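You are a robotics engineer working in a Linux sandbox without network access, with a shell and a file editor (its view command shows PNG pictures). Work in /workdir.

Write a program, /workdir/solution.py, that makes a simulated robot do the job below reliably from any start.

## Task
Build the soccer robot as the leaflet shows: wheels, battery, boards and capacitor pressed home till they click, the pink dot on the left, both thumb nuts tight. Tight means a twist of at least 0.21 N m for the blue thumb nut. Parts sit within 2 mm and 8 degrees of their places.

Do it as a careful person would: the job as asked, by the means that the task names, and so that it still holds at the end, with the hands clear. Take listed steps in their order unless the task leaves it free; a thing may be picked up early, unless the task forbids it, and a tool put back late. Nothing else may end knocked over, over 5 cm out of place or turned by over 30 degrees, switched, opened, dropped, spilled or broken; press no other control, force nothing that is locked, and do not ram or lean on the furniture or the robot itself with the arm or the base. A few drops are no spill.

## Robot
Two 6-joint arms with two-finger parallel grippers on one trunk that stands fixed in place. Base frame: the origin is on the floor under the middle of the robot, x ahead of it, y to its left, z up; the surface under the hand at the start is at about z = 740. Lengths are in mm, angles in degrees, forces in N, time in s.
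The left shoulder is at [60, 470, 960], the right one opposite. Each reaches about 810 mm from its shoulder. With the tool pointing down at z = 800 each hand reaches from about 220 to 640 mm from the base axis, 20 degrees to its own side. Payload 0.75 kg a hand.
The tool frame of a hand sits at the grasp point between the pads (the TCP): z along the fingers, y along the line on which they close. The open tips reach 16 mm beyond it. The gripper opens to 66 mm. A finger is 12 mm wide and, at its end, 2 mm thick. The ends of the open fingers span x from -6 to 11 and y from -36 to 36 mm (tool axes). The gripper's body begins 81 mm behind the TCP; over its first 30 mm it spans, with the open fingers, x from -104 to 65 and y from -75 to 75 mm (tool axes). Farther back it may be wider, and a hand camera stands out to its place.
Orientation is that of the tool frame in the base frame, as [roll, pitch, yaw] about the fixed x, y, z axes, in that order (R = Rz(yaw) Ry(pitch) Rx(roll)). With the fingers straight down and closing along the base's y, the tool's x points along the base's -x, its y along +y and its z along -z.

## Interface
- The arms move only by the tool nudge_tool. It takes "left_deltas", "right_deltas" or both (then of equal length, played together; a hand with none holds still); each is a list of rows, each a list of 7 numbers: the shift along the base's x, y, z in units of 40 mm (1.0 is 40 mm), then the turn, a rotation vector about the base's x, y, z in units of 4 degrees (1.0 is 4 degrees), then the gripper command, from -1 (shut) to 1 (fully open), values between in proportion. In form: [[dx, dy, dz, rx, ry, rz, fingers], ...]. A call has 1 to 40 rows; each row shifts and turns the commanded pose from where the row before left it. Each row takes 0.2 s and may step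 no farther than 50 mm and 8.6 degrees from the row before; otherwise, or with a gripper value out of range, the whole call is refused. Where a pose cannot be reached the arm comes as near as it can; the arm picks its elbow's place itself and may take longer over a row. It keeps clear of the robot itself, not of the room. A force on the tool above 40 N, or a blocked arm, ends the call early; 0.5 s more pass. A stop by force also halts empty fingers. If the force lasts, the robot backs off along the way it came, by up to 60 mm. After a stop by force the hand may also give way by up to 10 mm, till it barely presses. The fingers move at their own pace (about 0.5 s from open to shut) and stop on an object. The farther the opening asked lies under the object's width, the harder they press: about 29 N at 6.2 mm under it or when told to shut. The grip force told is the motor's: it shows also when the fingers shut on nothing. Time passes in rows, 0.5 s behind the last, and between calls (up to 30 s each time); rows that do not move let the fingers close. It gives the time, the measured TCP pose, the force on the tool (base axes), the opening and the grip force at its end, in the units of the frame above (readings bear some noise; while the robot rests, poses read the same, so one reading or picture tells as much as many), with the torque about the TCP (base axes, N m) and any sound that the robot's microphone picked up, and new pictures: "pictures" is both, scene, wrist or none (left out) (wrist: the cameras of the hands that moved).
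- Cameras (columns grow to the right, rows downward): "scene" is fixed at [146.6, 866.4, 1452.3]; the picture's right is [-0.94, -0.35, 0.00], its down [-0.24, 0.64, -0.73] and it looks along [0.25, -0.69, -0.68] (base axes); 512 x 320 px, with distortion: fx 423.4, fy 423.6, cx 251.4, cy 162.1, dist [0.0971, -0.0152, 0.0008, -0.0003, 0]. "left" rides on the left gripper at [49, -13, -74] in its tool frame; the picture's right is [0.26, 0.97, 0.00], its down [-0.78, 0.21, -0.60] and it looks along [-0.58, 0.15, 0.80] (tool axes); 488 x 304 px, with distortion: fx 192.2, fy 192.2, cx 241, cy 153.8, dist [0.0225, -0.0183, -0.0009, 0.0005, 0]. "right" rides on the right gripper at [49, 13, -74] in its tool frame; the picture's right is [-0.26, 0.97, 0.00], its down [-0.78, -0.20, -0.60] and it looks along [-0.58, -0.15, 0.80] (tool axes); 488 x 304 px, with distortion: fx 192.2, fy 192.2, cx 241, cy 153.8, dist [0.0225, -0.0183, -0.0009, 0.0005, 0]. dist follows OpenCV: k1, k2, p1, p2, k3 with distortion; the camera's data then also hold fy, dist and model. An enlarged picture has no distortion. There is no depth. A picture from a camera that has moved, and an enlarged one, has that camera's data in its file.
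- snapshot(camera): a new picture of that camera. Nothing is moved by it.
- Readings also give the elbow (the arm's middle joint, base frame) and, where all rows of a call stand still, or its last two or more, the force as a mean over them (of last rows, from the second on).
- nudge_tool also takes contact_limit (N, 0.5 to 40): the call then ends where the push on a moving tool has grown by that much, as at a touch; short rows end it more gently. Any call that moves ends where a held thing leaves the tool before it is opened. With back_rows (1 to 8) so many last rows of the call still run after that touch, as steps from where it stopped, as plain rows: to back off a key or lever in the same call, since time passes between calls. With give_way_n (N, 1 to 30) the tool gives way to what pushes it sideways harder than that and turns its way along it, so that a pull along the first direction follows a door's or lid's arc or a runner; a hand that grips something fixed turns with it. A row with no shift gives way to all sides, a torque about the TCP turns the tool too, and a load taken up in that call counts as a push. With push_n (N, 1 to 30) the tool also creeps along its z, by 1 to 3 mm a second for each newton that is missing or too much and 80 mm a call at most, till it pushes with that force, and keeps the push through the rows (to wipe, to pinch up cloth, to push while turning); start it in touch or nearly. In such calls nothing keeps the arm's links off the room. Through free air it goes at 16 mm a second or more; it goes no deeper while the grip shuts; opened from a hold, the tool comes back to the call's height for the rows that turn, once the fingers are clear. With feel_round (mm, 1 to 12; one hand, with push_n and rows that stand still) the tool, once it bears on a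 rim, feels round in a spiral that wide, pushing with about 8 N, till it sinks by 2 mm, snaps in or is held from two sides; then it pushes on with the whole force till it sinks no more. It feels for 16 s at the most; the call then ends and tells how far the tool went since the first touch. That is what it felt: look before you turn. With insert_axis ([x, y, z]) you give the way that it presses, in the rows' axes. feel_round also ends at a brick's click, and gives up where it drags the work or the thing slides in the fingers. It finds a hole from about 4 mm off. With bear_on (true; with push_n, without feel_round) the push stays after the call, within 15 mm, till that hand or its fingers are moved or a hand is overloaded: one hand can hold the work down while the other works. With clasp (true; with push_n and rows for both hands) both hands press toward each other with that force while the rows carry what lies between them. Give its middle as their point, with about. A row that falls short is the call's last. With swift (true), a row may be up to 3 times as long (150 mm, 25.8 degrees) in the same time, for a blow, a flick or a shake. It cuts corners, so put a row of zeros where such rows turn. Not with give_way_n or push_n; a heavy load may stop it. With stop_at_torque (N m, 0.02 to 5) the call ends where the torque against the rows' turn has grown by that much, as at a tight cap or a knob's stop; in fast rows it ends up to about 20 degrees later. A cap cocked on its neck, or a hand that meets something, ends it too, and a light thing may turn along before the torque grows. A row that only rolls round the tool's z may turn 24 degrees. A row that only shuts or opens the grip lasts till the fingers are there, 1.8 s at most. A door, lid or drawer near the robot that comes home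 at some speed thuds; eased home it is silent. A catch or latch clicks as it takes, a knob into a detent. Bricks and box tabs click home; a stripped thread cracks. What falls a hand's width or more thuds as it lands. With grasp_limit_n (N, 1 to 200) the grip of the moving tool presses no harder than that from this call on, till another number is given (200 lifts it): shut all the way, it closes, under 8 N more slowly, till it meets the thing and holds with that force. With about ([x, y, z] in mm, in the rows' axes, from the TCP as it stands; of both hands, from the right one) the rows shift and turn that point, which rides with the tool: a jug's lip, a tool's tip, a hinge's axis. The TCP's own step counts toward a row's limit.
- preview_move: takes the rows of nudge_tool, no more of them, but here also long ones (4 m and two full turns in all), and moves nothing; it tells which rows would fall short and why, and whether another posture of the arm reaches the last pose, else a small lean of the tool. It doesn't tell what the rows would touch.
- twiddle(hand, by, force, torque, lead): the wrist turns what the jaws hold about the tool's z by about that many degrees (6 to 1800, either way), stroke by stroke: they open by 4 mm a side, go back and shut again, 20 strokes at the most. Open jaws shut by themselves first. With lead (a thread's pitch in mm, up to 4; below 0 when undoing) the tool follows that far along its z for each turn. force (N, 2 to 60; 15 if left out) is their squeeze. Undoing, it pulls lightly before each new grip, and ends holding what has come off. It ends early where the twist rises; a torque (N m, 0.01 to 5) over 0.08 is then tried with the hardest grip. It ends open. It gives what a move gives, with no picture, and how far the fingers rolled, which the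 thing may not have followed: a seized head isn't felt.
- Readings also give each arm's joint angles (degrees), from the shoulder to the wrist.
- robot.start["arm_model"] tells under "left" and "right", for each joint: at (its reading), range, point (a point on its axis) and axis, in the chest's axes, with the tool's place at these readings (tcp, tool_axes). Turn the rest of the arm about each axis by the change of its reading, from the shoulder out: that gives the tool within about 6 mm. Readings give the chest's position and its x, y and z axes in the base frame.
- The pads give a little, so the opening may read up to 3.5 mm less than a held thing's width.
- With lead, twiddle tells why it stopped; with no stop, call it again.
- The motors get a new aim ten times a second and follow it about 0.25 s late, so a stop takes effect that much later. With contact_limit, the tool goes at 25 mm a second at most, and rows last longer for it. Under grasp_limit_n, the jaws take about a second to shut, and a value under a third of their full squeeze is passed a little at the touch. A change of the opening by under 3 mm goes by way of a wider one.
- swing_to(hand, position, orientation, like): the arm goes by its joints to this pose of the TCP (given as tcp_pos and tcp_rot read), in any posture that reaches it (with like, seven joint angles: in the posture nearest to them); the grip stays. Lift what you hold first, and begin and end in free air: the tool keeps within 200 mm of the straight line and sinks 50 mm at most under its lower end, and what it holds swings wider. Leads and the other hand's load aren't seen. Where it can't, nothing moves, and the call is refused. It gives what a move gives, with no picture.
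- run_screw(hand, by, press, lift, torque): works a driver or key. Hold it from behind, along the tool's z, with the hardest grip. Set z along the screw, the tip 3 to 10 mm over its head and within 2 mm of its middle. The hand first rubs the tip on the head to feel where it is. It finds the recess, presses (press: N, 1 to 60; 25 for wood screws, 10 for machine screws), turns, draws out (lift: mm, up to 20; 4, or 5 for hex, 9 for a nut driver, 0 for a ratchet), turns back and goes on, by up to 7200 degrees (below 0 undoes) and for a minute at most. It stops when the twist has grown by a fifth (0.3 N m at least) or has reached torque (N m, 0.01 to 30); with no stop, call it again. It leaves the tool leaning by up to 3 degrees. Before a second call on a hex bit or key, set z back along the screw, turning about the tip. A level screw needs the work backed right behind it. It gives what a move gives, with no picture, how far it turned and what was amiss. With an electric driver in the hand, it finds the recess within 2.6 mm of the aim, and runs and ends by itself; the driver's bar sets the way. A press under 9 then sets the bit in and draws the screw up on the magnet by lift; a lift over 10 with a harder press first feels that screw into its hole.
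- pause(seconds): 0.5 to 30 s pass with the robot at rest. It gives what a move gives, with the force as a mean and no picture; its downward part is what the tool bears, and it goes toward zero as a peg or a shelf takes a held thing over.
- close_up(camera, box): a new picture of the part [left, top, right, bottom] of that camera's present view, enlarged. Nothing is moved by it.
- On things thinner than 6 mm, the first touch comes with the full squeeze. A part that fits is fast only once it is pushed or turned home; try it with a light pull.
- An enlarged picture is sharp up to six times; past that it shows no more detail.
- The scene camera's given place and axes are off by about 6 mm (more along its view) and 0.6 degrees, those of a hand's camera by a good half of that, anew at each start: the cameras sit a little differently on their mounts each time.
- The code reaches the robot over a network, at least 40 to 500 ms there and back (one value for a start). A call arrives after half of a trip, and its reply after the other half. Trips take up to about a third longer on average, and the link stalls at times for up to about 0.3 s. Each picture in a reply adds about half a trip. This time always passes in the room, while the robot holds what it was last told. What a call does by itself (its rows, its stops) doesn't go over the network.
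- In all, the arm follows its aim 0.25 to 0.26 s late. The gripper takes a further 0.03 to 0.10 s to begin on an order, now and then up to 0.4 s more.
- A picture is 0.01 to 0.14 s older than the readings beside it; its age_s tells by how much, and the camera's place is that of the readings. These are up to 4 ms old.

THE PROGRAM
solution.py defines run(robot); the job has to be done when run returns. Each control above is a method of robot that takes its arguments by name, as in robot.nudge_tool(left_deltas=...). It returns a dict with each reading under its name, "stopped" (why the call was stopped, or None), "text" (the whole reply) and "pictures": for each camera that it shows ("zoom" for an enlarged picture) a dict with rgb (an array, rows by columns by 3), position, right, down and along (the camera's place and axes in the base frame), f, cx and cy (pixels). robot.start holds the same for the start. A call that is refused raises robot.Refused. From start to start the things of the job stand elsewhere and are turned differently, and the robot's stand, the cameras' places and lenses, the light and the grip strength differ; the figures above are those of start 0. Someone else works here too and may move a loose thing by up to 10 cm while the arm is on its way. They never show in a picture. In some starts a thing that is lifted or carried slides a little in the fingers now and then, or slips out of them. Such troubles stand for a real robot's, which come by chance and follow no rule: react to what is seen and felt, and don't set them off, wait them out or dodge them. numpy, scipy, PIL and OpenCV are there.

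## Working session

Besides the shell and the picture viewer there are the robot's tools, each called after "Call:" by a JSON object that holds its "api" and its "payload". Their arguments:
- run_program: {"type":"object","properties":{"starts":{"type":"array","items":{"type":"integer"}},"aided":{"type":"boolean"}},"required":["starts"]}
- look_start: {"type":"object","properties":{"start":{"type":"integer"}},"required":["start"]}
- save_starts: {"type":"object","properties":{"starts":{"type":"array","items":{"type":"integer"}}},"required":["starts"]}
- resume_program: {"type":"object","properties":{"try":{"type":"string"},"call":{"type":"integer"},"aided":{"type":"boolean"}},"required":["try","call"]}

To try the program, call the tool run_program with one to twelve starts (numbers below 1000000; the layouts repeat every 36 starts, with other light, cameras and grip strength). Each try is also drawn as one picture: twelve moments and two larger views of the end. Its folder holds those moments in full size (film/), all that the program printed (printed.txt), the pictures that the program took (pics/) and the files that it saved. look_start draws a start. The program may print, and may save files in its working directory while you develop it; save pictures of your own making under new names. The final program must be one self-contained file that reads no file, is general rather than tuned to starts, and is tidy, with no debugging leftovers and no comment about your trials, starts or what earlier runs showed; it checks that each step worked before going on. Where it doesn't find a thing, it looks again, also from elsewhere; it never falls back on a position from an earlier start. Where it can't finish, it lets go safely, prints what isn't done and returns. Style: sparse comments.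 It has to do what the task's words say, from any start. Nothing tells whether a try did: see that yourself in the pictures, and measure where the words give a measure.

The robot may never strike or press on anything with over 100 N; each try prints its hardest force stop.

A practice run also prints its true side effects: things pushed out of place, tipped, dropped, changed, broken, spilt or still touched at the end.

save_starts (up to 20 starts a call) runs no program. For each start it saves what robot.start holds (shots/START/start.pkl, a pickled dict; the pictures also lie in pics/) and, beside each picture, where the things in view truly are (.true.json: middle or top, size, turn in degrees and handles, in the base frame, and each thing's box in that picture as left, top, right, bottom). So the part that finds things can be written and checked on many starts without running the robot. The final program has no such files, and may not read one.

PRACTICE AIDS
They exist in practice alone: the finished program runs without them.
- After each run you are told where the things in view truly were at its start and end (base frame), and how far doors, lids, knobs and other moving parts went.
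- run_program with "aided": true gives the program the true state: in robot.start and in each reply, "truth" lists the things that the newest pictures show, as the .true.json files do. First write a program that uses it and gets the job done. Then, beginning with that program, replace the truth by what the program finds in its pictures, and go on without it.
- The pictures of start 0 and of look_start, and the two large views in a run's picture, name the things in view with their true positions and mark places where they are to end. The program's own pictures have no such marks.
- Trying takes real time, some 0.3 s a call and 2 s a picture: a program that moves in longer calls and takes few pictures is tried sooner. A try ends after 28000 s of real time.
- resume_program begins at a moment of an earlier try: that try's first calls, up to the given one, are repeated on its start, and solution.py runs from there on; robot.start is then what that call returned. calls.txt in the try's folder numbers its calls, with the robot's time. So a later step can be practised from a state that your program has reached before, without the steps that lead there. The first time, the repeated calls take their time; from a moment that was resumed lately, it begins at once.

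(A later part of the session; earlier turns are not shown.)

```bash
cd /workdir; cat dev/plan.py
```

```text
# ---------------------------------------------------------------- choosing grips, handovers and ways

SIDES = ('left', 'right')
OTHER = {'left': 'right', 'right': 'left'}
STANDOFF = 50.
BODY = np.array([(x, y, z) for x, z in ((168, 770), (168, 795), (168, 820), (160, 840), (140, 848), (115, 848)) for y in range(-400, 401, 16)] +
                [(*p, z) for s in SIDES for p in polygon(100, 24) + SHOULDER[s][:2] for z in range(740, 900, 30)])
Hold = namedtuple('Hold', 'cost side grip width part')
Goal = namedtuple('Goal', 'T way stroke final', defaults=[True])
Way = namedtuple('Way', 'cost thing hold goal taker')
NO_HOLD, NO_WAY = Hold(np.inf, *[None] * 4), Way(np.inf, *[None] * 4)
# At the edge of reach a part may be taken askew, or left a little off its seat and pressed home afterwards.
OFF_PICK = [((0, 0, 0, 0, 0, a), 3 + abs(a) / 5) for a in (12, -12, 24, -24)] + [
    ((0, 0, abs(a) / 4, x * a, y * a, 0), 4 + abs(a) / 4) for a in (10, -10, 18, -18) for x, y in polygon(1, 8)[:4]]
OFF_GOAL = {'motor': [((0, 0, up, 0, 0, 0), 1 + up / 2) for up in (3, 6, 9, 12)],
            **{name: [((0, 0, 0, 0, 0, a), 3 + abs(a)) for a in (2, -2, 4, -4, 6, -6)] for name in ('red', 'blue')}}


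@lru_cache(None)
def gripper(side, width):
    """The room that a hand takes, a little enlarged behind the fingers."""
    s = Shape()
    for k in (1, -1):
        s.hull(finger_points(width, k), 'finger')
        s.box(-29, 34, k * (width / 2 + 3), k * (width / 2 + 30.5), -86, -41, 'finger')
    eye = -13 if side == 'left' else 13
    for box in ((-25, 25, -78, 78, -101, -67), (17, 68, eye - 14, eye + 14, -95, -64), (-113, -17, -27, 27, -139, -89),
                (-39, 43, -39, 39, -240, -98)):
        s.box(*box, 'finger')
    s.done()
    points = s.outline(s.mid, 3.)[0]
    s.points = np.vstack([s.tips, points[points[:, 2] > -15], thin(points, 14)])
    return s


def opened(width, extra=14):
    return int(min(66, width + extra))


def clearance(shape, T, points):
    p = T[:3, :3].T @ points.T - (T[:3, 3] @ T[:3, :3] + shape.mid)[:, None]
    p = p[:, (np.abs(p) < (shape.hi - shape.mid + 12)[:, None]).all(0)]
    return min(12., shape.gaps(p.T + shape.mid).min()) if p.size else 12.


def limb_gap(side, q, points):
    """Distance of the points from the forearm and the upper arm."""
    joints, gap = chain(side, q)[0], np.inf
    for a, b in ((joints[1], joints[2]), (joints[2], joints[4])):
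        s = np.clip((points - a) @ (b - a) / ((b - a) @ (b - a)), 0, 1)
        gap = min(gap, np.linalg.norm(points - a - s[:, None] * (b - a), axis=1).min(initial=np.inf) - 45)
    return gap


def arms_gap(a, qa, b, qb, hands=True):
    gap = np.inf
    for (s, q), (t, r) in (((a, qa), (b, qb)), ((b, qb), (a, qa))):
        hand = apply(fk(s, q), gripper(s, 66).points)
        joints = chain(s, q)[0]
        gap = min(gap, limb_gap(t, r, hand), limb_gap(t, r, np.linspace(joints[2], joints[4], 8)) - 45)
        if hands:
            gap = min(gap, 3 * clearance(gripper(t, 66), fk(t, r), hand) - 6)
    return gap


def strain(q):
    """How awkward each posture is; infinite near the end of a joint's travel or a singular wrist."""
    head, lift, elbow, roll, pitch, spin_ = np.moveaxis(q, -1, 0)
    ok = (elbow > 21) & (elbow < 150) & (lift < 68.6) & (lift > -45) & (np.abs(head) < 110) & (np.abs(roll) < 155)
    ok &= (pitch > 8) & (pitch < 118) & (np.abs(spin_) < 165)
    over = np.maximum([44 - elbow, 34 - pitch, np.abs(roll) - 90, np.abs(spin_) - 135, elbow - 125, lift - 60], 0)
    return np.where(ok, np.tensordot(1 / np.square([13., 14, 60, 30, 15, 6]), over ** 2, 1), np.inf)


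def raised(side, q, lift, draw):
    """The first three joint angles with the wrist lifted and drawn toward the shoulder."""
    wrist = chain(side, q)[0][4] - SHOULDER[side]
    wrist += Z * lift - unit(wrist * (1, 1, 0)) * min(draw, np.hypot(*wrist[:2]) - 220)
    wrist[:2] *= min(1, np.sqrt(595 ** 2 - wrist[2] ** 2) / np.hypot(*wrist[:2]))
    return ik(side, pose(SHOULDER[side] + wrist + HAND * Z))[:3]


def back(G, distance):
    return G @ pose((0, 0, -distance))


class Station:
    """The ways in which one hand can take a part where it lies, or put it on its goal."""

    def __init__(self, world, side, thing, goal=None, hold=None, askew=False, stride=1, away=None):
        kind = thing.kind
        self.side, self.goal, self.cache, self.least = side, goal, {}, 1.2 if hold is None else -0.5
        self.grips, self.widths, costs = (kind.grips, kind.widths, kind.costs) if hold is None else (
            hold.grip[None], [hold.width], np.zeros(1))
        T = thing.T if goal is None else goal.T
        changes = [((0,) * 6, 0), *((OFF_GOAL.get(kind.name, ()) if goal else () if kind.round else OFF_PICK) if askew else ())]
        self.parts = np.vstack([nudged(T, np.array(c, float), apply(T, kind.shape.mid)) @ kind.same[::stride] for c, _ in changes])
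        self.G = G = self.parts @ self.grips[:, None]
        costs = costs[:, None] + np.repeat([extra for _, extra in changes], len(kind.same[::stride]))
        way, stroke = (Z, 40) if goal is None else goal[1:3]
        self.path = [G, back(G, 20), back(G, STANDOFF if goal is None else 30), pose(way * stroke / 2) @ G, pose(way * (stroke + 8)) @ G]
        postures = [ik(side, self.path[k]) for k in (0, 2, 4)]
        cost = np.max([strain(q) for q in postures], 0) + costs
        cost[np.ptp(postures, axis=0).max(-1) > 70] = np.inf
        along = np.degrees(np.arccos(np.clip(-G[..., :3, 2] @ way, -1, 1)))
        sight = np.degrees(np.arccos(np.clip(G[..., 2, :3] @ (0.55, 0, -0.83), -1, 1)))
        cost += (along / 45) ** 2 * (1 if goal else 0.5) + (np.maximum(sight - 45, 0) / 30) ** 2
        for width in set(self.widths):
            k = np.equal(self.widths, width)
            low = (G[k][..., 2, :3] @ gripper(side, opened(width)).tips.T).min(-1) + G[k][..., 2, 3] - TABLE
            cost[k] += np.where(low < self.least, np.inf, np.maximum(3 - low, 0) / 2)
        self.rough = cost
        self.bound = cost.min(1)
        self.room = lambda: world.near(away or thing, T, goal is None)

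    def crowding(self, g, s):
        hand = gripper(self.side, opened(self.widths[g], 14 if self.goal is None else 5))
        if callable(self.room):
            self.room = self.room()
        solid, vague, tall = self.room
        gap, doubt = 12., 12.
        for k, poses in enumerate(self.path[:3] if self.goal is None else self.path):
            gap = min(gap, clearance(hand, poses[g, s], solid))
            if gap < self.least:
                return np.inf
            doubt = min(doubt, clearance(hand, poses[g, s], vague))
        doubt = min(doubt, limb_gap(self.side, ik(self.side, self.G[g, s]), tall))
        return max(4.5 - gap, 0) * 0.7 + max(4 - doubt, 0) * 0.8

    def best(self, g):
        if g not in self.cache:
            cost, which = np.inf, 0
            for s in np.argsort(self.rough[g])[:24]:
                if self.rough[g, s] >= cost:
                    break
                cost, which = min((cost, which), (self.rough[g, s] + self.crowding(g, s), s))
            self.cache[g] = Hold(cost, self.side, self.grips[g], self.widths[g], self.parts[which])
        return self.cache[g]

    def holds(self, most=120):
        found = []
        for g in np.argsort(self.bound):
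            if len(found) >= most or not np.isfinite(self.bound[g]):
                break
            if np.isfinite(self.best(g).cost):
                found.append(self.best(g))
        return sorted(found, key=lambda h: h.cost)


def direct(pick, place, limit=np.inf):
    """The best grip that serves both stations, with the cost of both."""
    found = NO_HOLD
    bound = pick.bound + place.bound
    for g in np.argsort(bound):
        if bound[g] >= min(found.cost, limit):
            break
        if np.isfinite(place.best(g).cost) and pick.best(g).cost + place.best(g).cost < found.cost:
            found = pick.best(g)._replace(cost=pick.best(g).cost + place.best(g).cost)
    return found


def hands_gap(giver, taker):
    """Room between two hands on one part, also while the one comes and the other goes."""
    a, b = gripper(giver.side, opened(giver.width, 9)), gripper(taker.side, opened(taker.width))
    gap = 12.
    for out, in_ in ((0, 0), (0, 12), (12, 0), (0, 30), (30, 0)):
        T = inv(back(giver.grip, out)) @ back(taker.grip, in_)
        gap = min(gap, clearance(b, T, a.points))
        if gap < 2.5:
            break
        gap = min(gap, clearance(a, inv(T), b.points))
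    return gap


TURNS = np.array([pose(R=R) for R in Rot.random(2500, random_state=1).as_matrix()])


def meeting(world, kind, giver, taker, check=False):
    """Cost and pose of the part at which both hands reach it best."""
    T = np.vstack([pose(world.meeting_point + (dx, 0, 0)) @ TURNS @ pose(-kind.shape.mid) for dx in (0, 50)])
    cost = np.repeat([0, 0.5], len(TURNS))
    for h in (giver, taker):
        G = T @ h.grip
        q, far = ik(h.side, G), ik(h.side, back(G, STANDOFF))
        cost = cost + np.maximum(strain(q), strain(far)) + (1 + G[:, 2, 2]) ** 2 + np.where(np.abs(q - far).max(1) > 50, np.inf, 0)
    solid = thin(np.vstack(world.around(world.meeting_point, 400, world.carried)), 8) if check else None
    for k in np.argsort(cost)[:25]:
        if not np.isfinite(cost[k]):
            break
        G = [T[k] @ h.grip for h in (giver, taker)]
        if arms_gap(giver.side, ik(giver.side, G[0]), taker.side, ik(taker.side, G[1]), False) > 15 and (not check or all(
                clearance(gripper(h.side, 66), back(g, d), solid) > 10 for h, g in zip((giver, taker), G) for d in (0, STANDOFF))):
            return cost[k], T[k]
    return np.inf, None


def handover(world, kind, givers, takers, limit=np.inf, enough=6):
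    """The cheapest pair of holds between which the part can change hands: cost, giver, taker."""
    found, tried = (np.inf, None, None), 0
    turns = kind.same[::max(1, len(kind.same) // 20)]
    for cost, a, b in sorted(((a.cost + b.cost, a, b) for a in givers for b in takers if a.side != b.side), key=lambda c: c[0]):
        if cost + 5 >= min(found[0], limit) or tried >= enough:
            break
        grips = [g for g in turns @ b.grip if g[:3, 2] @ a.grip[:3, 2] < 0.75]
        gaps = [hands_gap(a, b._replace(grip=g)) for g in grips]
        for k in np.argsort(gaps)[::-1][:3]:
            if gaps[k] >= 2.5:
                taker = b._replace(grip=grips[k])
                total = cost + 5 + max(8 - gaps[k], 0) * 0.6 + meeting(world, kind, a, taker)[0] / 2
                tried += np.isfinite(total)
                if total < found[0]:
                    found = total, a, taker
    return found


@lru_cache(None)
def free_holds(kind, side):
    """A spread of holds that a hand can take on the part in mid-air."""
    order = np.lexsort((np.random.default_rng(0).random(len(kind.costs)), kind.costs // 1.5))
    return [Hold(kind.costs[g], side, kind.grips[g], kind.widths[g], None) for g in order
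            if clearance(gripper(side, opened(kind.widths[g])), kind.grips[g], kind.points) > 2.5]


def two_handovers(world, kind, starts, ends):
    found = np.inf, None, None
    for side in SIDES:
        first, last = ([h for h in holds if h.side != side][:25] for holds in (starts, ends))
        wins = 0
        for between in free_holds(kind, side)[:400] if first and last else ():
            onward = handover(world, kind, [between._replace(cost=0)], last, enough=1)[0]
            if np.isfinite(onward):
                way = handover(world, kind, first, [between._replace(cost=between.cost + onward + 2)], enough=1)
                found = min(found, way, key=lambda w: w[0])
                wins += np.isfinite(way[0])
            if wins >= 5:
                break
    return found


def goals_of(name):
    """Where parts of a kind go in the chassis's frame, the way they come from and how far they slide."""
    def down(x, y, z, stroke):
        return Goal(pose((x, y, z)), Z, stroke)
    if name in ('motor', 'wheel'):
        u = 30 if name == 'motor' else 84.5
        frames = [spin(Z, a) @ spin(Y, 90, (u, 0, 13)) for a in CRADLES]
        return [Goal(T, Z, 18) if name == 'motor' else Goal(T, T[:3, 2], 10) for T in frames]
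    if name in SOCKETS:
        return [down(*SOCKETS[name][:2], DECK_TOP, 9)]
    if name == 'spacer':
        return [down(x, y, DECK_TOP, ROD_TOP - DECK_TOP) for x, y in RODS]
    if name == 'nut':
        return [down(x, y, ROD_TOP - 10, 10) for x, y in RODS]
    return [{'solenoid': down(-48, 0, 0, 9), 'deck': down(0, 0, DECK_TOP, ROD_TOP - DECK_TOP + 4), 'battery': down(5, 0, DECK_TOP, 11),
             'bar': down(5, 0, DECK_TOP + 40, ROD_TOP - DECK_TOP - 40)}[name]]


STEPS = ('solenoid', 'motor', 'wheel', 'deck', 'battery', 'capacitor', 'blue', 'red', 'spacer', 'bar', 'nut')


class Thing:
    def __init__(self, kind, T):
        self.kind, self.T, self.fitted = kind, T, False

    @property
    def centre(self):
        return apply(self.T, self.kind.shape.mid)


class World:
    """What is known of the table: the parts, and points on whatever else stands there."""

    def __init__(self):
        self.things, self.chassis, self.carried = [], None, None
        self.clutter, self.bare = np.zeros((0, 3)), np.zeros((0, 2))
        self.meeting_point = None

    def around(self, p, radius, without=None):
        solid = [apply(t.T, t.kind.points) for t in self.things if t is not without and np.linalg.norm(t.centre - p) < radius + 60]
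        solid = np.vstack(solid + [BODY])
        return [P[np.linalg.norm(P - p, axis=1) < radius] for P in (solid, self.clutter)]

    def near(self, thing, T, counted):
        """Points on the parts round a part at T (with its own, if counted), on clutter, and on all that is tall."""
        p, size = apply(T, thing.kind.shape.mid), thing.kind.shape.radius
        solid, vague = self.around(p, 260 + size, thing)
        close = np.linalg.norm(solid - p, axis=1) < size + 22
        solid = np.vstack([solid[close], thin(solid[~close], 6), *[apply(T, thing.kind.points)] * counted])
        tall = np.vstack(self.around(p, 500, thing))
        return solid, vague, thin(tall[tall[:, 2] > TABLE + 50], 15)

    def goals(self, name):
        C = self.chassis.T
        taken = [t.centre for t in self.things if t.fitted and t.kind.name == name]
        goals = [Goal(C @ T, C[:3, :3] @ way, stroke) for T, way, stroke, _ in goals_of(name)]
        return [g for g in goals if all(np.linalg.norm(apply(g.T, KINDS[name].shape.mid) - c) > 25 for c in taken)]

    def free_spots(self, thing, sides):
        """Up to two places on the table with room for the part, within easy reach of these arms."""
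        points = thin(np.vstack(self.around(self.chassis.centre, 900, thing)), 6)
        room = cKDTree(points[:, :2]).query(self.bare)[0] - thing.kind.shape.radius
        far = np.max([np.linalg.norm(self.bare - SHOULDER[s][:2], axis=1) for s in sides], 0)
        cost = np.maximum(50 - room, 0) * 2.5 + np.maximum(np.abs(far - 400), 50) + np.where((room < 12) | (far > 660), np.inf, 0)
        spots = []
        while len(spots) < 2 and np.isfinite(cost.min()):
            spots.append(np.r_[self.bare[cost.argmin()], TABLE])
            cost[np.linalg.norm(self.bare - spots[-1][:2], axis=1) < 70] = np.inf
        return spots

    def loose(self, name):
        return [t for t in self.things if t.kind.name == name and not t.fitted]


def by_cost(stations):
    return sorted((h for s in stations for h in s.holds()), key=lambda h: h.cost)


class InHand:
    """Stands in for a station where the part is held already."""

    def __init__(self, hold):
        self.hold, self.side, self.bound = hold._replace(cost=0.), hold.side, np.zeros(1)

    def best(self, g):
        return self.hold

    def holds(self):
        return [self.hold]


def by_table(world, thing, source, places, hold, limit):
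    """The best way that sets the part down and takes it up anew."""
    best, kind = NO_WAY, thing.kind
    stride = 1 + len(kind.same) // 25
    for side in SIDES:
        ends = [p for p in places if p.side == side and p.holds(1)]
        floor = source.bound.min() + min([p.holds(1)[0].cost for p in ends], default=np.inf)
        for spot in world.free_spots(thing, {side, source.side}) if floor + 4 < limit else ():
            for rest, extra in kind.parkings:
                for yaw in range(0, 1 if kind.round and rest[2, 2] > 0.9 else 360, 20):
                    if floor + extra >= min(limit, best.cost):
                        break
                    parked = Thing(kind, spin(Z, yaw, spot) @ rest)
                    goal = Goal(parked.T, Z, 10, False)
                    again = Station(world, side, parked, stride=stride, away=thing)
                    onward = min((direct(again, p, min(limit, best.cost) - extra) for p in ends), key=lambda h: h.cost).cost + extra
                    if np.isfinite(onward):
                        first = direct(source, Station(world, source.side, thing, goal, hold, stride=stride), min(limit, best.cost) - onward)
                        if first.cost + onward < best.cost:
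                            best = Way(first.cost + onward, thing, first, goal, None)
    return best


def choose(world, things, goals, hold=None, parking=True):
    """The best next move for one of these parts, or for the one in the hand."""
    best, kind = NO_WAY, things[0].kind
    for askew in (False, True):
        sources = {t: [InHand(hold)] if hold else [Station(world, s, t, askew=askew) for s in SIDES] for t in things}
        places = [Station(world, s, things[0], goal, None, askew) for goal in goals for s in SIDES]
        for t in things:
            for source in sources[t]:
                for place in [Station(world, hold.side, t, goal, hold, askew) for goal in goals] if hold else places:
                    first = direct(source, place, best.cost) if place.side == source.side else NO_HOLD
                    if first.cost < best.cost:
                        best = Way(first.cost, t, first, place.goal, None)
        for t in sorted(things, key=lambda t: min(s.bound.min() for s in sources[t])):
            for source in sources[t] if parking and best.cost > 8 else ():
                best = min(best, by_table(world, t, source, places, hold, best.cost), key=lambda w: w.cost)
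            if best.cost > 8:
                starts, ends = by_cost(sources[t]), by_cost(places)
                cost, giver, taker = handover(world, kind, starts, ends, best.cost)
                if askew and min(cost, best.cost) > 25:
                    cost, giver, taker = min((cost, giver, taker), two_handovers(world, kind, starts, ends), key=lambda w: w[0])
                if cost < best.cost:
                    best = Way(cost, t, giver, None, taker)
            if np.isfinite(best.cost):
                break
        if best.cost < 15:
            break
    return best


def turning_stroke(world, nut, step=7.5):
    """The hand, and its poses in the nut's level frame, for the longest easy clockwise stroke about the nut."""
    centre, best = pose(nut.T[:3, 3] * (1, 1, 0) + Z * (world.chassis.T[2, 3] + NUT_SEAT + 1), world.chassis.T[:3, :3]), (np.inf,)
    solid, vague, _ = world.near(nut, centre, False)
    solid = np.vstack([solid[np.linalg.norm(solid - centre[:3, 3], axis=1) > 6], vague])
    spins = np.array([spin(Z, -a) for a in np.arange(0, 720, step)])
    for side in SIDES:
        for grip in nut.kind.grips[nut.kind.grips[:, 2, 2] < -0.55]:
            G = centre @ spins @ grip
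            q = ik(side, G)
            cost = np.maximum(strain(q), strain(ik(side, pose(Z * 30) @ G)))
            for k in np.flatnonzero(np.isfinite(cost[:48])):
                if clearance(gripper(side, 38), G[k], solid) < 1.5:
                    cost[k::48] = np.inf
            jump = np.abs(np.diff(q, axis=0)).max(1) > 25
            for n in (4, 6, 8, 10, 12, 16, 20, 24):
                for k in range(48):
                    total = cost[k:k + n + 1].max() + 60 / n + 4 * (1 + grip[2, 2]) + (np.inf if jump[k:k + n].any() else 0)
                    best = min(best, (total, side, spins[k:k + n + 1] @ grip), key=lambda b: b[0])
    if not np.isfinite(best[0]):
        raise Trouble('no hand can turn the nut')
    return best[1:]
```

```bash
cd /workdir; cat dev/job.py
```

```text
# ---------------------------------------------------------------- the work

CLICKS = ('wheel', 'battery', 'capacitor', 'blue', 'red')


class Dropped(Trouble):
    """The part is no longer in the hand."""


def box_round(thing, T=None, margin=0.):
    shape = thing.kind.shape
    corners = np.array(np.meshgrid(*np.c_[shape.lo - margin, shape.hi + margin])).reshape(3, -1).T
    return apply(thing.T if T is None else T, corners)


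def misfit(kind, T, goal):
    """Shift of the part's middle and its turn from T to the goal, leaving out turns that change nothing."""
    shift = apply(goal, kind.shape.mid) - apply(T, kind.shape.mid)
    if kind.round:
        a, b = T[:3, 2], goal[:3, 2] * (np.sign(T[:3, 2] @ goal[:3, 2]) if kind.name == 'spacer' else 1)
        return np.r_[shift, unit(np.cross(a, b)) * np.degrees(np.arccos(np.clip(a @ b, -1, 1)))]
    return np.r_[shift, rotvec(goal[:3, :3] @ T[:3, :3].T)]


class Job:
    def __init__(self, robot):
        self.robot, self.world = robot, World()
        self.arms = {side: Arm(robot, side) for side in SIDES}

    # ---- moving

    def route(self, arm, goal):
        """Joint readings that lead to the goal clear of everything, lifted as far as that takes."""
        world, side, other = self.world, arm.side, self.arms[OTHER[arm.side]]
        points = thin(np.vstack(world.around(SHOULDER[side], 1100, arm.held)), 7)
        tall = thin(points[points[:, 2] > TABLE + 60], 20)
        bodies = [(gripper(side, opened(max(arm.width, 33 * arm.grip + 33), 1)), EYE)]
        if arm.held:
            bodies.append((arm.held.kind.bounds, inv(arm.hold.grip)))

        def room(q):
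            T = fk(side, q + arm.offsets)
            near = points[np.abs(points - T[:3, 3]).max(1) < 270]
            gaps = [min(clearance(shape, T @ H, near), apply(T @ H, shape.tips)[:, 2].min() - TABLE) for shape, H in bodies]
            return min(*gaps, limb_gap(side, q, tall), arms_gap(side, q + arm.offsets, other.side, other.q + other.offsets) / 3)

        ends = np.array([arm.q, goal])
        apart = np.abs(np.diff(ends, axis=0)[0]) @ (8, 8, 5, 3, 3, 1.2)
        s = (1 - np.cos(np.linspace(0, np.pi, int(apart / 45) + 4)))[:, None] / 2
        floor = np.minimum(10, np.minimum(room(arm.q) - 1 + s * apart / 12, room(goal) - 1 + (1 - s) * apart / 12))[:, 0]
        best = -np.inf, None
        for lift, draw in ((0, 0), (30, 0), (70, 0), (120, 30), (180, 80), (120, 150), (250, 150)):
            path = ends[0] + s * (ends[1] - ends[0])
            if lift:
                u = np.linspace(0, 1, len(s))
                for k in range(1, len(s) - 1):
                    path[k, :3] = raised(side, path[k], *np.multiply((lift, draw), min(1, 3.5 * u[k], 3.5 - 3.5 * u[k])))
            gap = min(room(q) - f for q, f in zip(path[1:-1], floor[1:-1]))
            best = max(best, (gap, path), key=lambda b: b[0])
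            if gap >= 0:
                break
        trace('route', side, best[0], lift, len(s))
        if best[0] < -6:
            raise Trouble('no free way for the %s arm' % side)
        return best[1][1:]

    def travel(self, arm, G):
        q = arm.aim(G)
        if np.isnan(q).any():
            raise Trouble('a pose is out of reach')
        if arm.adrift:
            arm.anchor()
        arm.follow(self.route(arm, q))
        self.check(arm)

    def check(self, arm):
        if arm.held and arm.width < max(arm.hold.width - 7, -1):
            raise Dropped('the %s slipped out' % arm.held.kind.name)
        if arm.reply['stopped']:
            raise Trouble('the %s arm was stopped: %s' % (arm.side, arm.reply['stopped']))

    def rest(self, arm):
        k = 1 if arm.side == 'left' else -1
        if k * arm.T[1, 3] < 420 or arm.T[2, 3] < 930:
            self.travel(arm, pose((380, 470 * k, 980), DOWN))

    # ---- seeing

    def scenery(self, view, *without):
        things = [(t.kind.shape, t.T) for t in self.world.things if t not in without and t is not self.world.carried]
        for arm in self.arms.values():
            things.append((fingers_shape(round(arm.width, 1)), view.tool if arm is view.arm else arm.T))
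            if arm.held and arm.held not in without:
                things.append((arm.held.kind.shape, arm.T @ inv(arm.hold.grip)))
        eye, ahead = view.T[:3, 3], view.rays(view.size / 2)
        cone = np.arctan(np.linalg.norm(view.size) / 2 / view.f)
        return [(shape, T) for shape, T in things for to in [apply(T, shape.mid) - eye]
                if np.arccos(unit(to) @ ahead) < cone + np.arcsin(min(1, shape.radius / np.linalg.norm(to)))]

    def find(self, view, thing, slack, hunt, T=None, fix=EYE):
        """Pose and share of edges found of a part that is looked for at T, with the rest of the scene moved by fix."""
        T = thing.T if T is None else T
        others = [(shape, U if U is view.tool else fix @ U) for shape, U in self.scenery(view, thing)]
        found, share, cov = locate(view, thing.kind.shape, T, others, slack, hunt, spins=(0, 7.5, -7.5) if thing.kind.name == 'wheel' else (0,))
        trace('find', view, [(thing.kind.shape, found)], others, share, found, T, cov)
        return found, share

    def sight(self, view, fix=EYE, *without):
        """The correction that lays the assembly as it is known on the assembly in this picture; None if none does."""
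        chassis = self.world.chassis
        riders = [t for t in self.world.things if t.fitted and t.kind.name in ('motor', 'deck', 'solenoid', 'battery', 'bar') and t not in without]
        others = [(shape, U if U is view.tool else fix @ U) for shape, U in self.scenery(view, chassis, *riders)]
        T, share, cov = locate(view, chassis.kind.shape, fix @ chassis.T, others, (2, 2, 2, .6, .6, .8), 9,
                               [(t.kind.shape, inv(chassis.T) @ t.T) for t in riders])
        trace('sight', view, [(t.kind.shape, T @ inv(chassis.T) @ t.T) for t in (chassis, *riders)], others, share, T, chassis.T, cov)
        return T @ inv(chassis.T) if share > 0.5 else None

    def feel(self, arm, view, fix=EYE, loose=1.):
        """Measure how the part sits in the hand."""
        slack = spread(np.multiply((1.5, .4, 1.5, 1, 2.5, 1), loose), view.tool)
        found, share = self.find(view, arm.held, slack, 8, view.tool @ inv(arm.hold.grip), fix)
        if share > 0.45:
            arm.hold = arm.hold._replace(grip=inv(found) @ view.tool)
        return share

    # ---- taking

    def take(self, thing, hold):
        arm, kind = self.arms[hold.side], thing.kind
        self.rest(self.arms[OTHER[hold.side]])
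        G = hold.part @ hold.grip
        arm.grip = 1.
        self.travel(arm, back(G, STANDOFF))
        for distance, slack in ((22, (4, 4, 1.5, .5, .5, 5)), (0, (1.5, 1.5, 1, .4, .4, 2))):
            T, share = self.find(arm.look(box_round(thing, margin=3 * slack[0])), thing, slack, 3 * slack[0])
            if share < 0.45:
                raise Trouble('the %s is not where it was' % kind.name)
            G, thing.T = nudged(G, misfit(kind, thing.T, T), thing.centre), T
            arm.grip = opened(hold.width) / 33 - 1
            arm.line(back(G, distance), pace=10)
            self.check(arm)
        arm.settle(G, 1.8, tries=2)
        arm.fingers(0)
        trace('note', 'gripped', kind.name, arm.width, hold.width, arm.miss(G))
        if abs(arm.width - hold.width + 1.5) > 4.5:
            raise Trouble('the %s is not in the grip' % kind.name)
        arm.held = self.world.carried = thing
        arm.hold = hold._replace(grip=inv(thing.T) @ G @ pose(apply(inv(G), arm.T[:3, 3]) * (1, 0, 1)))
        arm.line(pose(Z * 45) @ arm.T, pace=10, free=False)
        self.check(arm)
        self.feel(arm, arm.look(box_round(thing, arm.T @ inv(arm.hold.grip), 6)))

    def hand_over(self, giver, taker_hold):
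        thing, taker = giver.held, self.arms[taker_hold.side]
        cost, T = meeting(self.world, thing.kind, giver.hold, taker_hold, True)
        if T is None:
            raise Trouble('the hands cannot meet')
        self.travel(giver, T @ giver.hold.grip)
        taker.grip = 1.
        self.travel(taker, back(T @ taker_hold.grip, STANDOFF))
        T = giver.T @ inv(giver.hold.grip)
        for distance, slack in ((22, (3, 3, 3, 1.2, 1.2, 1.2)), (0, (1.2, 1.2, 1.2, 1, 1, 1))):
            view = taker.look(box_round(thing, T, 20))
            view.on_table = False
            hand = fingers_shape(round(giver.width, 1))
            others = [(s, U) for s, U in self.scenery(view, thing) if s is not hand or U is view.tool]
            found, share, cov = locate(view, thing.kind.shape, T, others, slack, 12, [(hand, giver.hold.grip)], good=0.6)
            trace('meet', view, [(thing.kind.shape, found), (hand, found @ giver.hold.grip)], others, share, found, T, cov)
            if share > 0.4:
                T = found
            taker.grip = opened(taker_hold.width) / 33 - 1
            taker.line(back(T @ taker_hold.grip, distance), pace=10)
            self.check(taker)
        taker.settle(T @ taker_hold.grip, 1.5, tries=2)
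        taker.fingers(0)
        trace('note', 'taken', taker.width, taker_hold.width, taker.miss(T @ taker_hold.grip))
        if abs(taker.width - taker_hold.width + 1.5) > 4.5:
            raise Trouble('the %s did not change hands' % thing.kind.name)
        giver.fingers(opened(giver.hold.width, 9))
        taker.held, taker.hold, giver.held = thing, taker_hold, None
        giver.line(back(giver.T, STANDOFF), pace=10)
        self.rest(giver)
        view = taker.look(box_round(thing, taker.T @ inv(taker_hold.grip), 6))
        view.on_table = False
        self.feel(taker, view, loose=1.5)

    # ---- putting

    def watch(self, arm, point):
        """Bring the free hand's camera to where it sees this point from the side."""
        other = self.arms[OTHER[arm.side]]
        options = []
        for yaw, tilt, distance in np.array(np.meshgrid((0, 20, -20, 40, -40), (50, 60, 70), (240, 290, 340))).reshape(3, -1).T:
            G = self.view_pose(arm, point, yaw, tilt, 0, distance)
            q = ik(arm.side, G)
            if np.isfinite(strain(q)):
                gap = arms_gap(arm.side, q, other.side, other.q + other.offsets)
                gap = min(gap + 20, 5 * clearance(gripper(arm.side, 66), G, np.vstack(self.world.around(G[:3, 3], 300))))
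                options.append((strain(q) + distance / 50 + abs(tilt - 60) / 10 + max(55 - gap, 0) / 3, G))
        self.travel(arm, min(options, key=lambda o: o[0])[1])

    def aim_at(self, arm, seat, way, fix, watcher):
        """Look at the part and its seat. Gives the tool's pose at the seat, the part's leading point and the new fix."""
        thing, mid = arm.held, arm.held.kind.shape.mid
        T = arm.T @ inv(arm.hold.grip)
        view = watcher.look(np.vstack([box_round(thing, T, 5), box_round(thing, seat, 35)]))
        fix = self.sight(view, fix)
        if fix is None:
            raise Trouble('the chassis is not where it was')
        if watcher is arm:
            self.feel(arm, view, fix)
            seen, seat = arm.T @ inv(arm.hold.grip), fix @ seat
        else:
            seen, share = self.find(view, thing, (3, 3, 3, 1, 1, 1), 10, fix @ T, fix)
            seen = inv(fix) @ seen if share > 0.4 else T
        G = nudged(arm.T, misfit(thing.kind, seen, seat), apply(seen, mid))
        return G, apply(inv(arm.hold.grip), mid) - thing.kind.lead * way @ arm.T[:3, :3], fix

    def approach(self, arm, seat, goal, fix, watcher):
        """Bring the part just before its seat, in one direction, so that the joints' friction does not turn round."""
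        way, aside = goal.way, np.zeros(3)
        for attempt in range(3):
            for height in (11, 5, 1.5):
                if height > 2:
                    G, lead, fix = self.aim_at(arm, seat, way, fix, watcher)
                arm.creep(pose(way * (goal.stroke + height) + aside) @ G, lead, way)
                self.check(arm)
                off = arm.miss(G, lead)[:3]
                left, off = -off @ way, off - way * (off @ way)
                aside = np.clip(aside + 0.35 * off * (height < 10), -1.5, 1.5)
                trace('note', 'near', left - goal.stroke, off, arm.miss(G, lead)[3:], arm.force)
                if left < goal.stroke + 2.5 and height < 10:
                    break
            if np.linalg.norm(off) < 1.4 + 0.4 * attempt:
                break
            arm.line(pose(way * (goal.stroke + 18)) @ G, pace=8)
        return G, lead, aside, fix

    def slide(self, arm, G, lead, aside, goal, until):
        """Lead the part toward its seat till it meets resistance. Gives the way that is left."""
        way, calm, stalls = goal.way, arm.force @ goal.way, 0
        left = -arm.miss(G, lead)[:3] @ way
        while left > until and stalls < 2:
            step = 3.5 if left > goal.stroke - 7 or left < 10 or stalls else min(9, left - 6)
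            arm.creep(pose(way * max(left - step, until - 1.5) + aside) @ G, lead, way, free=False)
            was, left = left, -arm.miss(G, lead)[:3] @ way
            trace('note', 'down', left, arm.miss(pose(way * left) @ G, lead), arm.force, arm.heard)
            self.check(arm)
            pressed = way[2] > 0.9 and arm.force @ way > max(calm, 2) + 2.5
            stalls = stalls + 1 + pressed if was - left < min(0.3 * step, 0.5 * (was - until)) or pressed else 0
        return left

    def release(self, arm):
        arm.relax()
        arm.fingers(opened(arm.hold.width, 5))
        arm.held = self.world.carried = None
        arm.line(back(arm.T, 30), pace=8, free=False)
        arm.grip = 1.
        arm.line(pose(Z * 15) @ back(arm.T, 20))

    def put(self, arm, goal):
        thing, way = arm.held, goal.way
        name = thing.kind.name
        place = min((Station(self.world, arm.side, thing, goal, arm.hold, askew).best(0) for askew in (False, True)), key=lambda h: h.cost)
        if not np.isfinite(place.cost):
            raise Trouble('the %s cannot be put on its place with this grip' % name)
        self.travel(arm, pose(way * (goal.stroke + 32)) @ place.part @ arm.hold.grip)
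        arm.line(pose(way * (goal.stroke + 20)) @ place.part @ arm.hold.grip, pace=8)
        arm.heard, fix = '', EYE
        if not goal.final:
            G = place.part @ arm.hold.grip
            arm.line(pose(way * goal.stroke) @ G, pace=8)
            self.slide(arm, G, np.zeros(3), np.zeros(3), goal, -3)
            thing.T = place.part
            return self.release(arm)
        watcher = self.arms[OTHER[arm.side]] if name == 'deck' else arm
        if watcher is not arm:
            self.watch(watcher, self.world.chassis.centre + 10 * Z)
        for attempt in range(4):
            G, lead, aside, fix = self.approach(arm, place.part, goal, fix, watcher)
            left = self.slide(arm, G, lead, aside, goal, 0 if name in CLICKS else 2)
            for _ in range(3):
                if left < 4:
                    break
                arm.seek(-way, 4)
                was, left = left, -arm.miss(G, lead)[:3] @ way
                trace('note', 'sought', left, arm.miss(pose(way * left) @ G, lead), arm.force, arm.heard)
                if was - left < 1.5:
                    break
            if left < 5:
                break
            arm.line(pose(way * (goal.stroke + 18)) @ G, pace=6, free=False)
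            arm.anchor()
        else:
            raise Trouble('the %s does not go in' % name)
        for force in (5, 9, 13, 17, 21, 25) if name in CLICKS else ():
            if 'click' in arm.heard:
                break
            arm.push(G, -way * force, lead)
            trace('note', 'push', force, arm.miss(G, lead), arm.force, arm.heard, arm.reply['stopped'])
            if arm.reply['stopped']:
                break
        thing.T, thing.fitted = goal.T @ inv(place.part) @ place.part, True
        self.release(arm)
        view = watcher.look(box_round(thing, margin=35))
        fix = self.sight(view, fix, thing)
        if fix is not None:
            T, share = self.find(view, thing, (2, 2, 2, 3, 3, 3), 6, fix @ (place.part if thing.kind.round else thing.T), fix)
            trace('note', 'after', '%.2f' % share, misfit(thing.kind, inv(fix) @ T, thing.T), 'along', misfit(thing.kind, inv(fix) @ T, thing.T)[:3] @ way)

    def fit_one(self, name):
        world = self.world
        for _ in range(12):
            arm = next((a for a in self.arms.values() if a.held), None)
            way = choose(world, [arm.held], world.goals(name), arm.hold) if arm else choose(world, world.loose(name), world.goals(name))
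            if way.thing is None:
                raise Trouble('no way to fit the %s' % name)
            trace('note', 'WAY', name, way.hold.side, way.cost, way.goal and way.goal.final, way.taker and way.taker.side, way.hold.grip[:3, 2:].T.ravel())
            if not arm:
                self.take(way.thing, way.hold)
            elif way.taker:
                self.hand_over(arm, way.taker)
            else:
                self.put(arm, way.goal)
                if way.goal.final:
                    return way.thing
        raise Trouble('the %s does not get to its place' % name)

    # ---- tightening

    def tighten(self, nut):
        """Run the nut down its rod, stroke by stroke, till it resists."""
        side, poses = turning_stroke(self.world, nut)
        arm, fix = self.arms[side], EYE
        rod = min((self.world.chassis.T @ pose((x, y, NUT_SEAT)) for x, y in RODS), key=lambda T: np.linalg.norm(T[:3, 3] - nut.centre))
        trace('note', 'stroke', side, len(poses), poses[0][:3, 2])
        self.rest(self.arms[OTHER[side]])
        arm.grip = opened(28, 10) / 33 - 1
        height = (nut.T[:3, 3] - rod[:3, 3]) @ Z
        self.travel(arm, pose(Z * 25) @ rod @ pose(Z * height) @ poses[0])
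        arm.line(rod @ pose(Z * height) @ poses[0], pace=6)
        for stroke in range(30):
            view = arm.look(box_round(nut, margin=40))
            fix = self.sight(view, fix, nut)
            T, share = self.find(view, nut, (1, 1, 2, .3, .3, .1), 4, fix @ rod @ pose(Z * height), fix)
            seen = apply(inv(fix @ rod), T[:3, 3])
            height = seen[2]
            base = pose(T[:3, 3], rod[:3, :3])
            arm.settle(base @ poses[0], 1.5, tries=1)
            before = arm.miss(base @ poses[0])
            arm.fingers(0, grasp_limit_n=18)
            path = [arm.aim(base @ pose(-Z * 0.03 * k) @ G) for k, G in enumerate(poses)][1:]
            reply = arm.follow(path, free=False, stop_at_torque=0.3)
            trace('note', 'turned', seen, before, arm.miss(base @ poses[-1]), arm.force, reply[side + '_ft_torque'], arm.width, nut_truth(self))
            if reply['stopped']:
                break
            arm.fingers(opened(28, 10))
            arm.follow([arm.aim(base @ pose(-Z * 0.6) @ G) for G in poses[-2::-1]])
        arm.fingers(opened(28, 10), grasp_limit_n=200)
        arm.line(pose(Z * 40) @ arm.T)
        view = arm.look(box_round(nut, margin=40))
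        trace('note', 'end', nut_truth(self))

    # ---- getting to know the arms

    def view_pose(self, arm, point, yaw, tilt, roll, distance):
        """A tool pose that shows the point in the part of the picture that the fingers leave free."""
        out = point - SHOULDER[arm.side]
        R = turn(Z * (np.degrees(np.arctan2(out[1], out[0])) + yaw)) @ turn(-Y * tilt) @ DOWN @ turn(Z * roll)
        return pose(point - R @ apply(arm.camera, unit((0, -0.5, 1)) * distance), R)

    def calibrate(self):
        chassis, sights = self.world.chassis, []
        guess, shape = chassis.T, chassis.kind.shape
        for arm in self.arms.values():
            self.rest(self.arms[OTHER[arm.side]])
            for k, wish in enumerate(((0, 20, 0), (30, 40, 0), (0, 55, 30), (-30, 40, 0), (0, 25, -100), (0, 30, 140))):
                poses = (self.view_pose(arm, chassis.centre, wish[0] * f, wish[1] + more, wish[2], 270) for more in (0, 10, 20, 30) for f in (1, 0.6))
                G = next((G for G in poses if strain(ik(arm.side, G)) < 6), None)
                if G is None:
                    continue
                self.travel(arm, G)
                arm.send([arm.cmd])
                if not any(s[0] is arm for s in sights):
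                    view = View(self.robot.close_up(camera=arm.side, box=[120, 60, 360, 210])['pictures']['zoom'], arm.nominal)
                    view.on_table = False
                    T, share, cov = fit([view], fingers_shape(arm.width), EYE, slack=(5, 5, 5, .35, .35, .35), reach=8)
                    trace('mount', view, [(fingers_shape(arm.width), T)], [], share, T, EYE, cov)
                    if share > 0.6:
                        arm.mount = inv(T) @ arm.nominal
                rough = sum(s[0] is arm for s in sights) < 2
                view = arm.look(box_round(chassis, margin=25 if rough else 0))
                others = [(fingers_shape(arm.width), view.tool)]
                T, share, cov = max((fit([view], shape, nudged(chassis.T, np.r_[0, 0, 0, 0, 0, a], chassis.centre), others, (20, 20, 20, 4, 4, 4), 8, 45)
                                     for a in ((0, 6, -6) if rough else (0,))), key=lambda f: f[1])
                trace('calib', view, [(shape, T)], others, share, T, chassis.T, cov)
                if share > 0.55:
                    sights.append((arm, view.q, inv(view.T) @ T, cov))
                    chassis.T = calibrate(list(self.arms.values()), sights, chassis.T, guess)
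        return sights
```

```bash
cd /workdir; cat dev/trace.py dev/t7.py dev/stub.py dev/truth.py dev/tools.py dev/show.py
```

```text
import pickle, time, traceback
np.set_printoptions(precision=1, suppress=True, linewidth=200)
LOG = open('log.txt', 'w'); PICS = []; CLOCK = [0., 0]; ROWS = []
def fmt(a):
    if isinstance(a, (float, np.floating)): return '%.1f' % a
    return str(a)
def overlay(view, things, others, text):
    im = (255 * (view.rgb[..., ::-1] / 255.) ** 0.7).astype(np.uint8)
    for i, (shape, T) in enumerate(things):
        e = Edges(view, shape, T, list(others) + things[:i] + things[i + 1:], gap=4, most=1500)
        if not len(e.P): continue
        _, uv, _, off, q = e.search(T, 2., 1.)
        for p, o, qq in zip(uv, off, q):
            x, y = p.round().astype(int); im[y, x] = (0, 255, 0) if qq > .25 and abs(o) < 1.3 else (0, 0, 255)
    cv2.putText(im, text, (3, 13), 0, 0.45, (0, 255, 255), 1)
    return im
def shape_name(shape):
    return next((k.name for k in KINDS.values() if k.shape is shape), None) or ('fingers', 2 * shape.hi[1] - 54)
def trace(tag, *a):
    if tag == 'reply':
        arm, r = a; CLOCK[0] = r['clock']
        ROWS.append((r['clock'], arm.side, getattr(arm, 'cmd', arm.q).copy(), arm.q.copy(), np.r_[r[arm.side + '_force'], r[arm.side + '_ft_torque']], arm.width))
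        extra = [l for l in r.get('text', '').splitlines() if not l.startswith(('left_', 'right_', 'clock', 'chest')) and 'joints allow' not in l and 'stops so far' not in l]
        if extra and r['clock'] > 0: print('%.0f   ~' % CLOCK[0], ' | '.join(extra)[:300], file=LOG)
    elif tag == 'note' or tag == 'route':
        if tag == 'note' or a[1] < 0: print('%.0f' % CLOCK[0], *[tag] * (tag == 'route'), *map(fmt, a), file=LOG)
    else:
        view, things, others, share, T, T0, cov = a; n = CLOCK[1] = CLOCK[1] + 1; mid = things[0][0].mid
        print('%.0f #%d' % (CLOCK[0], n), tag, '%.2f' % share, 'moved', apply(T, mid) - apply(T0, mid), rotvec(T[:3, :3] @ T0[:3, :3].T), 'sd', np.sqrt(np.diag(cov)).max().round(2), file=LOG)
        pickle.dump(dict(tag=tag, rgb=cv2.imencode('.jpg', view.rgb, [1, 97])[1], f=view.f, c=view.c, T=view.T, tool=getattr(view, 'tool', None), on_table=view.on_table, share=share, T0=T0,
                         things=[(shape_name(s), U) for s, U in things], others=[(shape_name(s), U) for s, U in others]), open('f%03d.pkl' % n, 'wb'))
    LOG.flush()
class Counting:
    def __init__(s, robot, n=0): s.robot, s.n = robot, n
    def __getattr__(s, name):
        f = getattr(s.robot, name)
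        if name in ('start', 'Refused'): return f
        def call(**k):
            s.n += 1; return f(**k)
        return call
def save(job, name):
    w = job.world; ix = lambda t: t and w.things.index(t)
    trace('note', 'SAVED', name, 'call', job.robot.n)
    pickle.dump(dict(n=job.robot.n, arms={s: {k: v for k, v in vars(a).items() if k not in ('robot', 'reply', 'held', 'hold')} for s, a in job.arms.items()},
                     things=[(t.kind.name, {k: v for k, v in vars(t).items() if k != 'kind'}) for t in w.things],
                     world={k: v for k, v in vars(w).items() if k not in ('things', 'chassis', 'carried')}), open('s%04d.pkl' % job.robot.n, 'wb'))
def restore(robot, path):
    d = pickle.load(open(path, 'rb')); job = Job.__new__(Job); job.robot = Counting(robot, d['n']); w = job.world = World(); job.arms = {}
    for s in SIDES:
        a = job.arms[s] = Arm.__new__(Arm); a.adrift = False; vars(a).update(d['arms'][s]); a.robot, a.reply, a.held, a.hold = job.robot, robot.start, None, None
    for name, v in d['things']:
        t = Thing(KINDS[name], None); vars(t).update(v); w.things.append(t)
        if name == 'chassis': w.chassis = t
    vars(w).update(d['world'])
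    return job
import glob
def which(robot):
    for f in glob.glob('/workdir/shots/*/start.pkl'):
        if np.allclose(pickle.load(open(f, 'rb'))['pictures']['left']['f'], robot.start['pictures']['left']['f'], 0, 1e-6) and robot.start['left_tcp_pos'] == pickle.load(open(f, 'rb'))['left_tcp_pos']: return int(f.split('/')[-2])
def nut_truth(job):
    r = job.robot.snapshot(camera='scene')
    return [(t['centre'], t['yaw']) for t in r.get('truth', []) if 'nut' in t['name'] and t['centre'][2] > 800]
take0 = Job.take
def take(self, thing, hold):
    try: take0(self, thing, hold)
    except Trouble as e:
        trace('note', 'TROUBLE', e); arm = self.arms[hold.side]; arm.held = self.world.carried = None; self.world.things.remove(thing)
        arm.fingers(66); arm.line(pose(Z * 40) @ arm.T)
Job.take = take
def run(robot):
    try:
        if RESUME: job = restore(robot, RESUME); steps = [n for n in STEPS[:STEPS.index(LAST) + 1] for _ in job.world.goals(n)]
        else:
            steps = PLANS[which(robot)].split()
            job = Job(Counting(robot)); stub(job); job.calibrate(); save(job, 'cal'); trace('note', 'chassis', job.world.chassis.T[:3, 3], rotvec(job.world.chassis.T))
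        goals = job.world.goals
        for name in steps:
            name, _, k = name.partition(':')
            job.world.goals = (lambda n: [g for g in goals(n) if np.allclose((inv(job.world.chassis.T) @ g.T)[:2, 3], goals_of(n)[int(k)].T[:2, 3], 0, 3)]) if k else goals
            thing = job.fit_one(name); del job.world.goals; save(job, name)
            if name == 'nut': job.tighten(thing)
    except Exception:
        traceback.print_exc(file=LOG); print(traceback.format_exc()[-100:])
    LOG.flush(); pickle.dump(ROWS, open('rows.pkl', 'wb'))
PLANS = {36: 'motor:0 wheel:0 motor:2 wheel:2', 72: 'motor:1 wheel:1 motor:3 wheel:3', 108: 'deck battery red', 144: 'deck capacitor blue', 180: 'deck spacer spacer bar nut:0', 216: 'deck spacer spacer bar nut:1'}

def stub(job):
    w = job.world; seen = {}
    import json
    for t in [t for f in ('scene', 'left', 'right') for d in [json.load(open('/workdir/shots/0/pics/000_%s.true.json' % f))] for t in (d if isinstance(d, list) else d['things'])]: seen[t['name'], tuple(t['centre'])] = t
    w.things = [t for t in map(from_truth, seen.values()) if t]
    o = np.round((w.loose('red')[0].centre - (394, -153, 768)) / 50) * 50
    w.chassis = Thing(KINDS['chassis'], pose(o + (450, 40, 774.5))); w.things.append(w.chassis); w.chassis.fitted = True
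    w.meeting_point = np.array([320 + o[0] * .6, 0, 950.])
    w.bare = np.mgrid[270 + o[0]:640 + o[0]:15, -450:520:15].reshape(2, -1).T
    w.clutter = np.vstack([np.mgrid[405:475:5, 215:430:5, 745:765:5].reshape(3, -1).T, np.mgrid[690:700:10, -60:330:10, 750:1000:10].reshape(3, -1).T]) + o
    if not w.loose('capacitor'): w.things.append(Thing(KINDS['capacitor'], spin(Z, -88, o + (444, -311, 740))))
    for p in ((255, 99), (284, -51)): w.things.append(Thing(KINDS['nut'], pose(o + (*p, 740))))
def from_truth(t):
    n = t['name']; c = np.array(t['centre']); yaw = t['yaw']; tilt = t['tilt']
    name = next((v for k, v in (('motor', 'motor'), ('solenoid', 'solenoid'), ('deck', 'deck'), ('bar', 'bar'), ('spacer', 'spacer'), ('wheel', 'wheel'), ('battery', 'battery'),
            ('red driver', 'red'), ('blue control', 'blue'), ('capacitor', 'capacitor'), ('nut', 'nut')) if k in n), None)
    if name is None: return None
    R = turn(Z * (yaw + 90))
    if tilt > 60: R = R @ turn(X * 90)
    mid = {'motor': (0, 0, 34), 'solenoid': (-6, 0, 12), 'deck': (8, 0, 6), 'bar': (0, 0, 4), 'spacer': (0, 0, 20), 'wheel': (0, 0, 8), 'battery': (0, -2.5, 13), 'red': (-1, 0, 24),
           'blue': (-1, 0, 24), 'capacitor': (0, 0, 22.5), 'nut': (0, 0, 7.5)}[name]
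    return Thing(KINDS[name], pose(c - R @ mid, R))
import pickle, glob, sys, time, json
def trace(*a, **k): pass
for f in ('kin', 'vis', 'parts', 'arm', 'plan', 'job'):
    exec(compile(open(f'/workdir/dev/{f}.py').read(), f'/workdir/dev/{f}.py', 'exec'))
np.set_printoptions(precision=2, suppress=True, linewidth=200)

def overlay(view, things, k=2, others=(), text=''):
    im = cv2.resize(view.rgb[..., ::-1], None, fx=k, fy=k, interpolation=cv2.INTER_CUBIC)
    im = (255 * (im / 255.) ** 0.7).astype(np.uint8)
    for i, (shape, T) in enumerate(things):
        e = Edges(view, shape, T, list(others) + things[:i] + things[i + 1:], gap=3, most=3000)
        if not len(e.P): continue
        _, uv, _, off, q = e.search(T, 2., 1.)
        for p, o, qq in zip(uv, off, q):
            x, y = ((p + .5) * k - .5).round().astype(int)
            im[y:y + 1 + (k > 1), x:x + 1 + (k > 1)] = (0, 255, 0) if qq > .25 and abs(o) < 1.3 else (0, 0, 255)
    cv2.putText(im, text, (3, 13), 0, 0.45, (0, 255, 255), 1)
    return im

def sheet(ims, cols, out='/workdir/v/m.png'):
    h = max(i.shape[0] for i in ims); w = max(i.shape[1] for i in ims)
    M = np.zeros(((len(ims) + cols - 1) // cols * h, cols * w, 3), np.uint8)
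    for k, i in enumerate(ims): M[k // cols * h:k // cols * h + i.shape[0], k % cols * w:k % cols * w + i.shape[1]] = i
    cv2.imwrite(out, M)

def loadpic(path):
    d = json.load(open(path[:-4] + '.json')); d['rgb'] = cv2.imread(path)[..., ::-1].copy()
    return d

def bundle(build, P, free, items, iters=6, reach=4., prior=1.0, slack=(30, 30, 30, 10, 10, 10), verbose=True):
    """items: [view, T, others]; refines P[free] and each T."""
    P0 = dict(P)
    for it in range(iters):
        r = max(2., reach / 1.4 ** it)
        shape = build(P)
        var = [build({**P, k: P[k] + 0.02}) for k in free]
        n = len(free); m = len(items)
        H = np.zeros((n + 6 * m,) * 2); g = np.zeros(n + 6 * m)
        H[:n, :n] += np.eye(n) / prior ** 2; g[:n] -= np.array([P[k] - P0[k] for k in free]) / prior ** 2
        tot = hit = 0
        for i, item in enumerate(items):
            view, T, others = item[:3]
            e = Edges(view, shape, T, others, gap=3, most=2000)
            W, uv, across, off, q = e.search(T, r, 1.)
            eye = apply(inv(T), view.T[:3, 3])
            Jp = np.array([((view.project(apply(T, s.outline(eye, 1, e.counts)[0][e.index])) - uv) * across).sum(1) / 0.02 for s in var]).reshape(n, -1).T
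            Jp[np.abs(Jp) > 60] = 0
            J = np.c_[Jp, edge_rows(view, W, across, apply(T, shape.mid))]
            w = e.weight * q / (1 + (off / (0.5 * r)) ** 2) ** 2
            idx = np.r_[np.arange(n), n + 6 * i + np.arange(6)]
            H[np.ix_(idx, idx)] += J.T @ (J * w[:, None]); g[idx] += J.T @ (w * off)
            H[np.ix_(idx[n:], idx[n:])] += np.diag(1 / np.square(np.array(item[3] if len(item) > 3 else slack, float)))
            tot += e.weight.sum(); hit += (e.weight * (q > .25) * (np.abs(off) < 1.3)).sum()
        d = np.linalg.solve(H, g) * 1.3
        for k, v in zip(free, d): P[k] = P[k] + v
        for i, item in enumerate(items): item[1] = nudged(item[1], d[n + 6 * i:n + 6 * i + 6], apply(item[1], shape.mid))
    if verbose: print('share %.3f' % (hit / tot), ' '.join(f'{k}={P[k]:.2f}' for k in free))
    return P

def arms0():
    class R: start = pickle.load(open('/workdir/shots/0/start.pkl', 'rb'))
    E, C = pickle.load(open('/workdir/v/arms0.pkl', 'rb')); A = {}
    for s in E: A[s] = Arm(R, s); A[s].errors, A[s].mount = E[s]
    return A, C
def calview(arm, pic, j5=0):
    v = View(pic); v.q = ik(arm.side, pose(arm.shift) @ v.read @ inv(arm.nominal)); return arm.place(v)
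# show.py RUN n n RUN2 n ... : overlays of fit records -> v/m.png
exec(open('/workdir/dev/tools.py').read())
def shp(n): return KINDS[n].shape if isinstance(n, str) else fingers_shape(round(n[1], 1))
def rec(run, n):
    d = pickle.load(open(glob.glob(f'/workdir/runs/{run}*/f{int(n):03d}.pkl')[0] if '_' not in run else f'/workdir/runs/{run}/f{int(n):03d}.pkl', 'rb'))
    v = View(dict(rgb=cv2.imdecode(d['rgb'], 1), f=d['f'], cx=d['c'][0], cy=d['c'][1], right=X, down=Y, along=Z, position=0 * X), d['T'])
    v.tool, v.on_table = d['tool'], d['on_table']
    return v, [(shp(n), T) for n, T in d['things']], [(shp(n), T) for n, T in d['others']], d
if __name__ == '__main__':
    ims = []; k = 1; raw = False; run = sys.argv[1]
    for n in sys.argv[2:]:
        if n == 'x2': k = 2; continue
        if n == 'raw': raw = not raw; continue
        if '_' in n: run = n; continue
        v, things, others, d = rec(run, n)
        ims.append(overlay(v, [] if raw else things, k, others, '#%s %s %.2f' % (n, d['tag'], d['share'])))
    sheet(ims, min(len(ims), 3 if k == 1 else 2))
```

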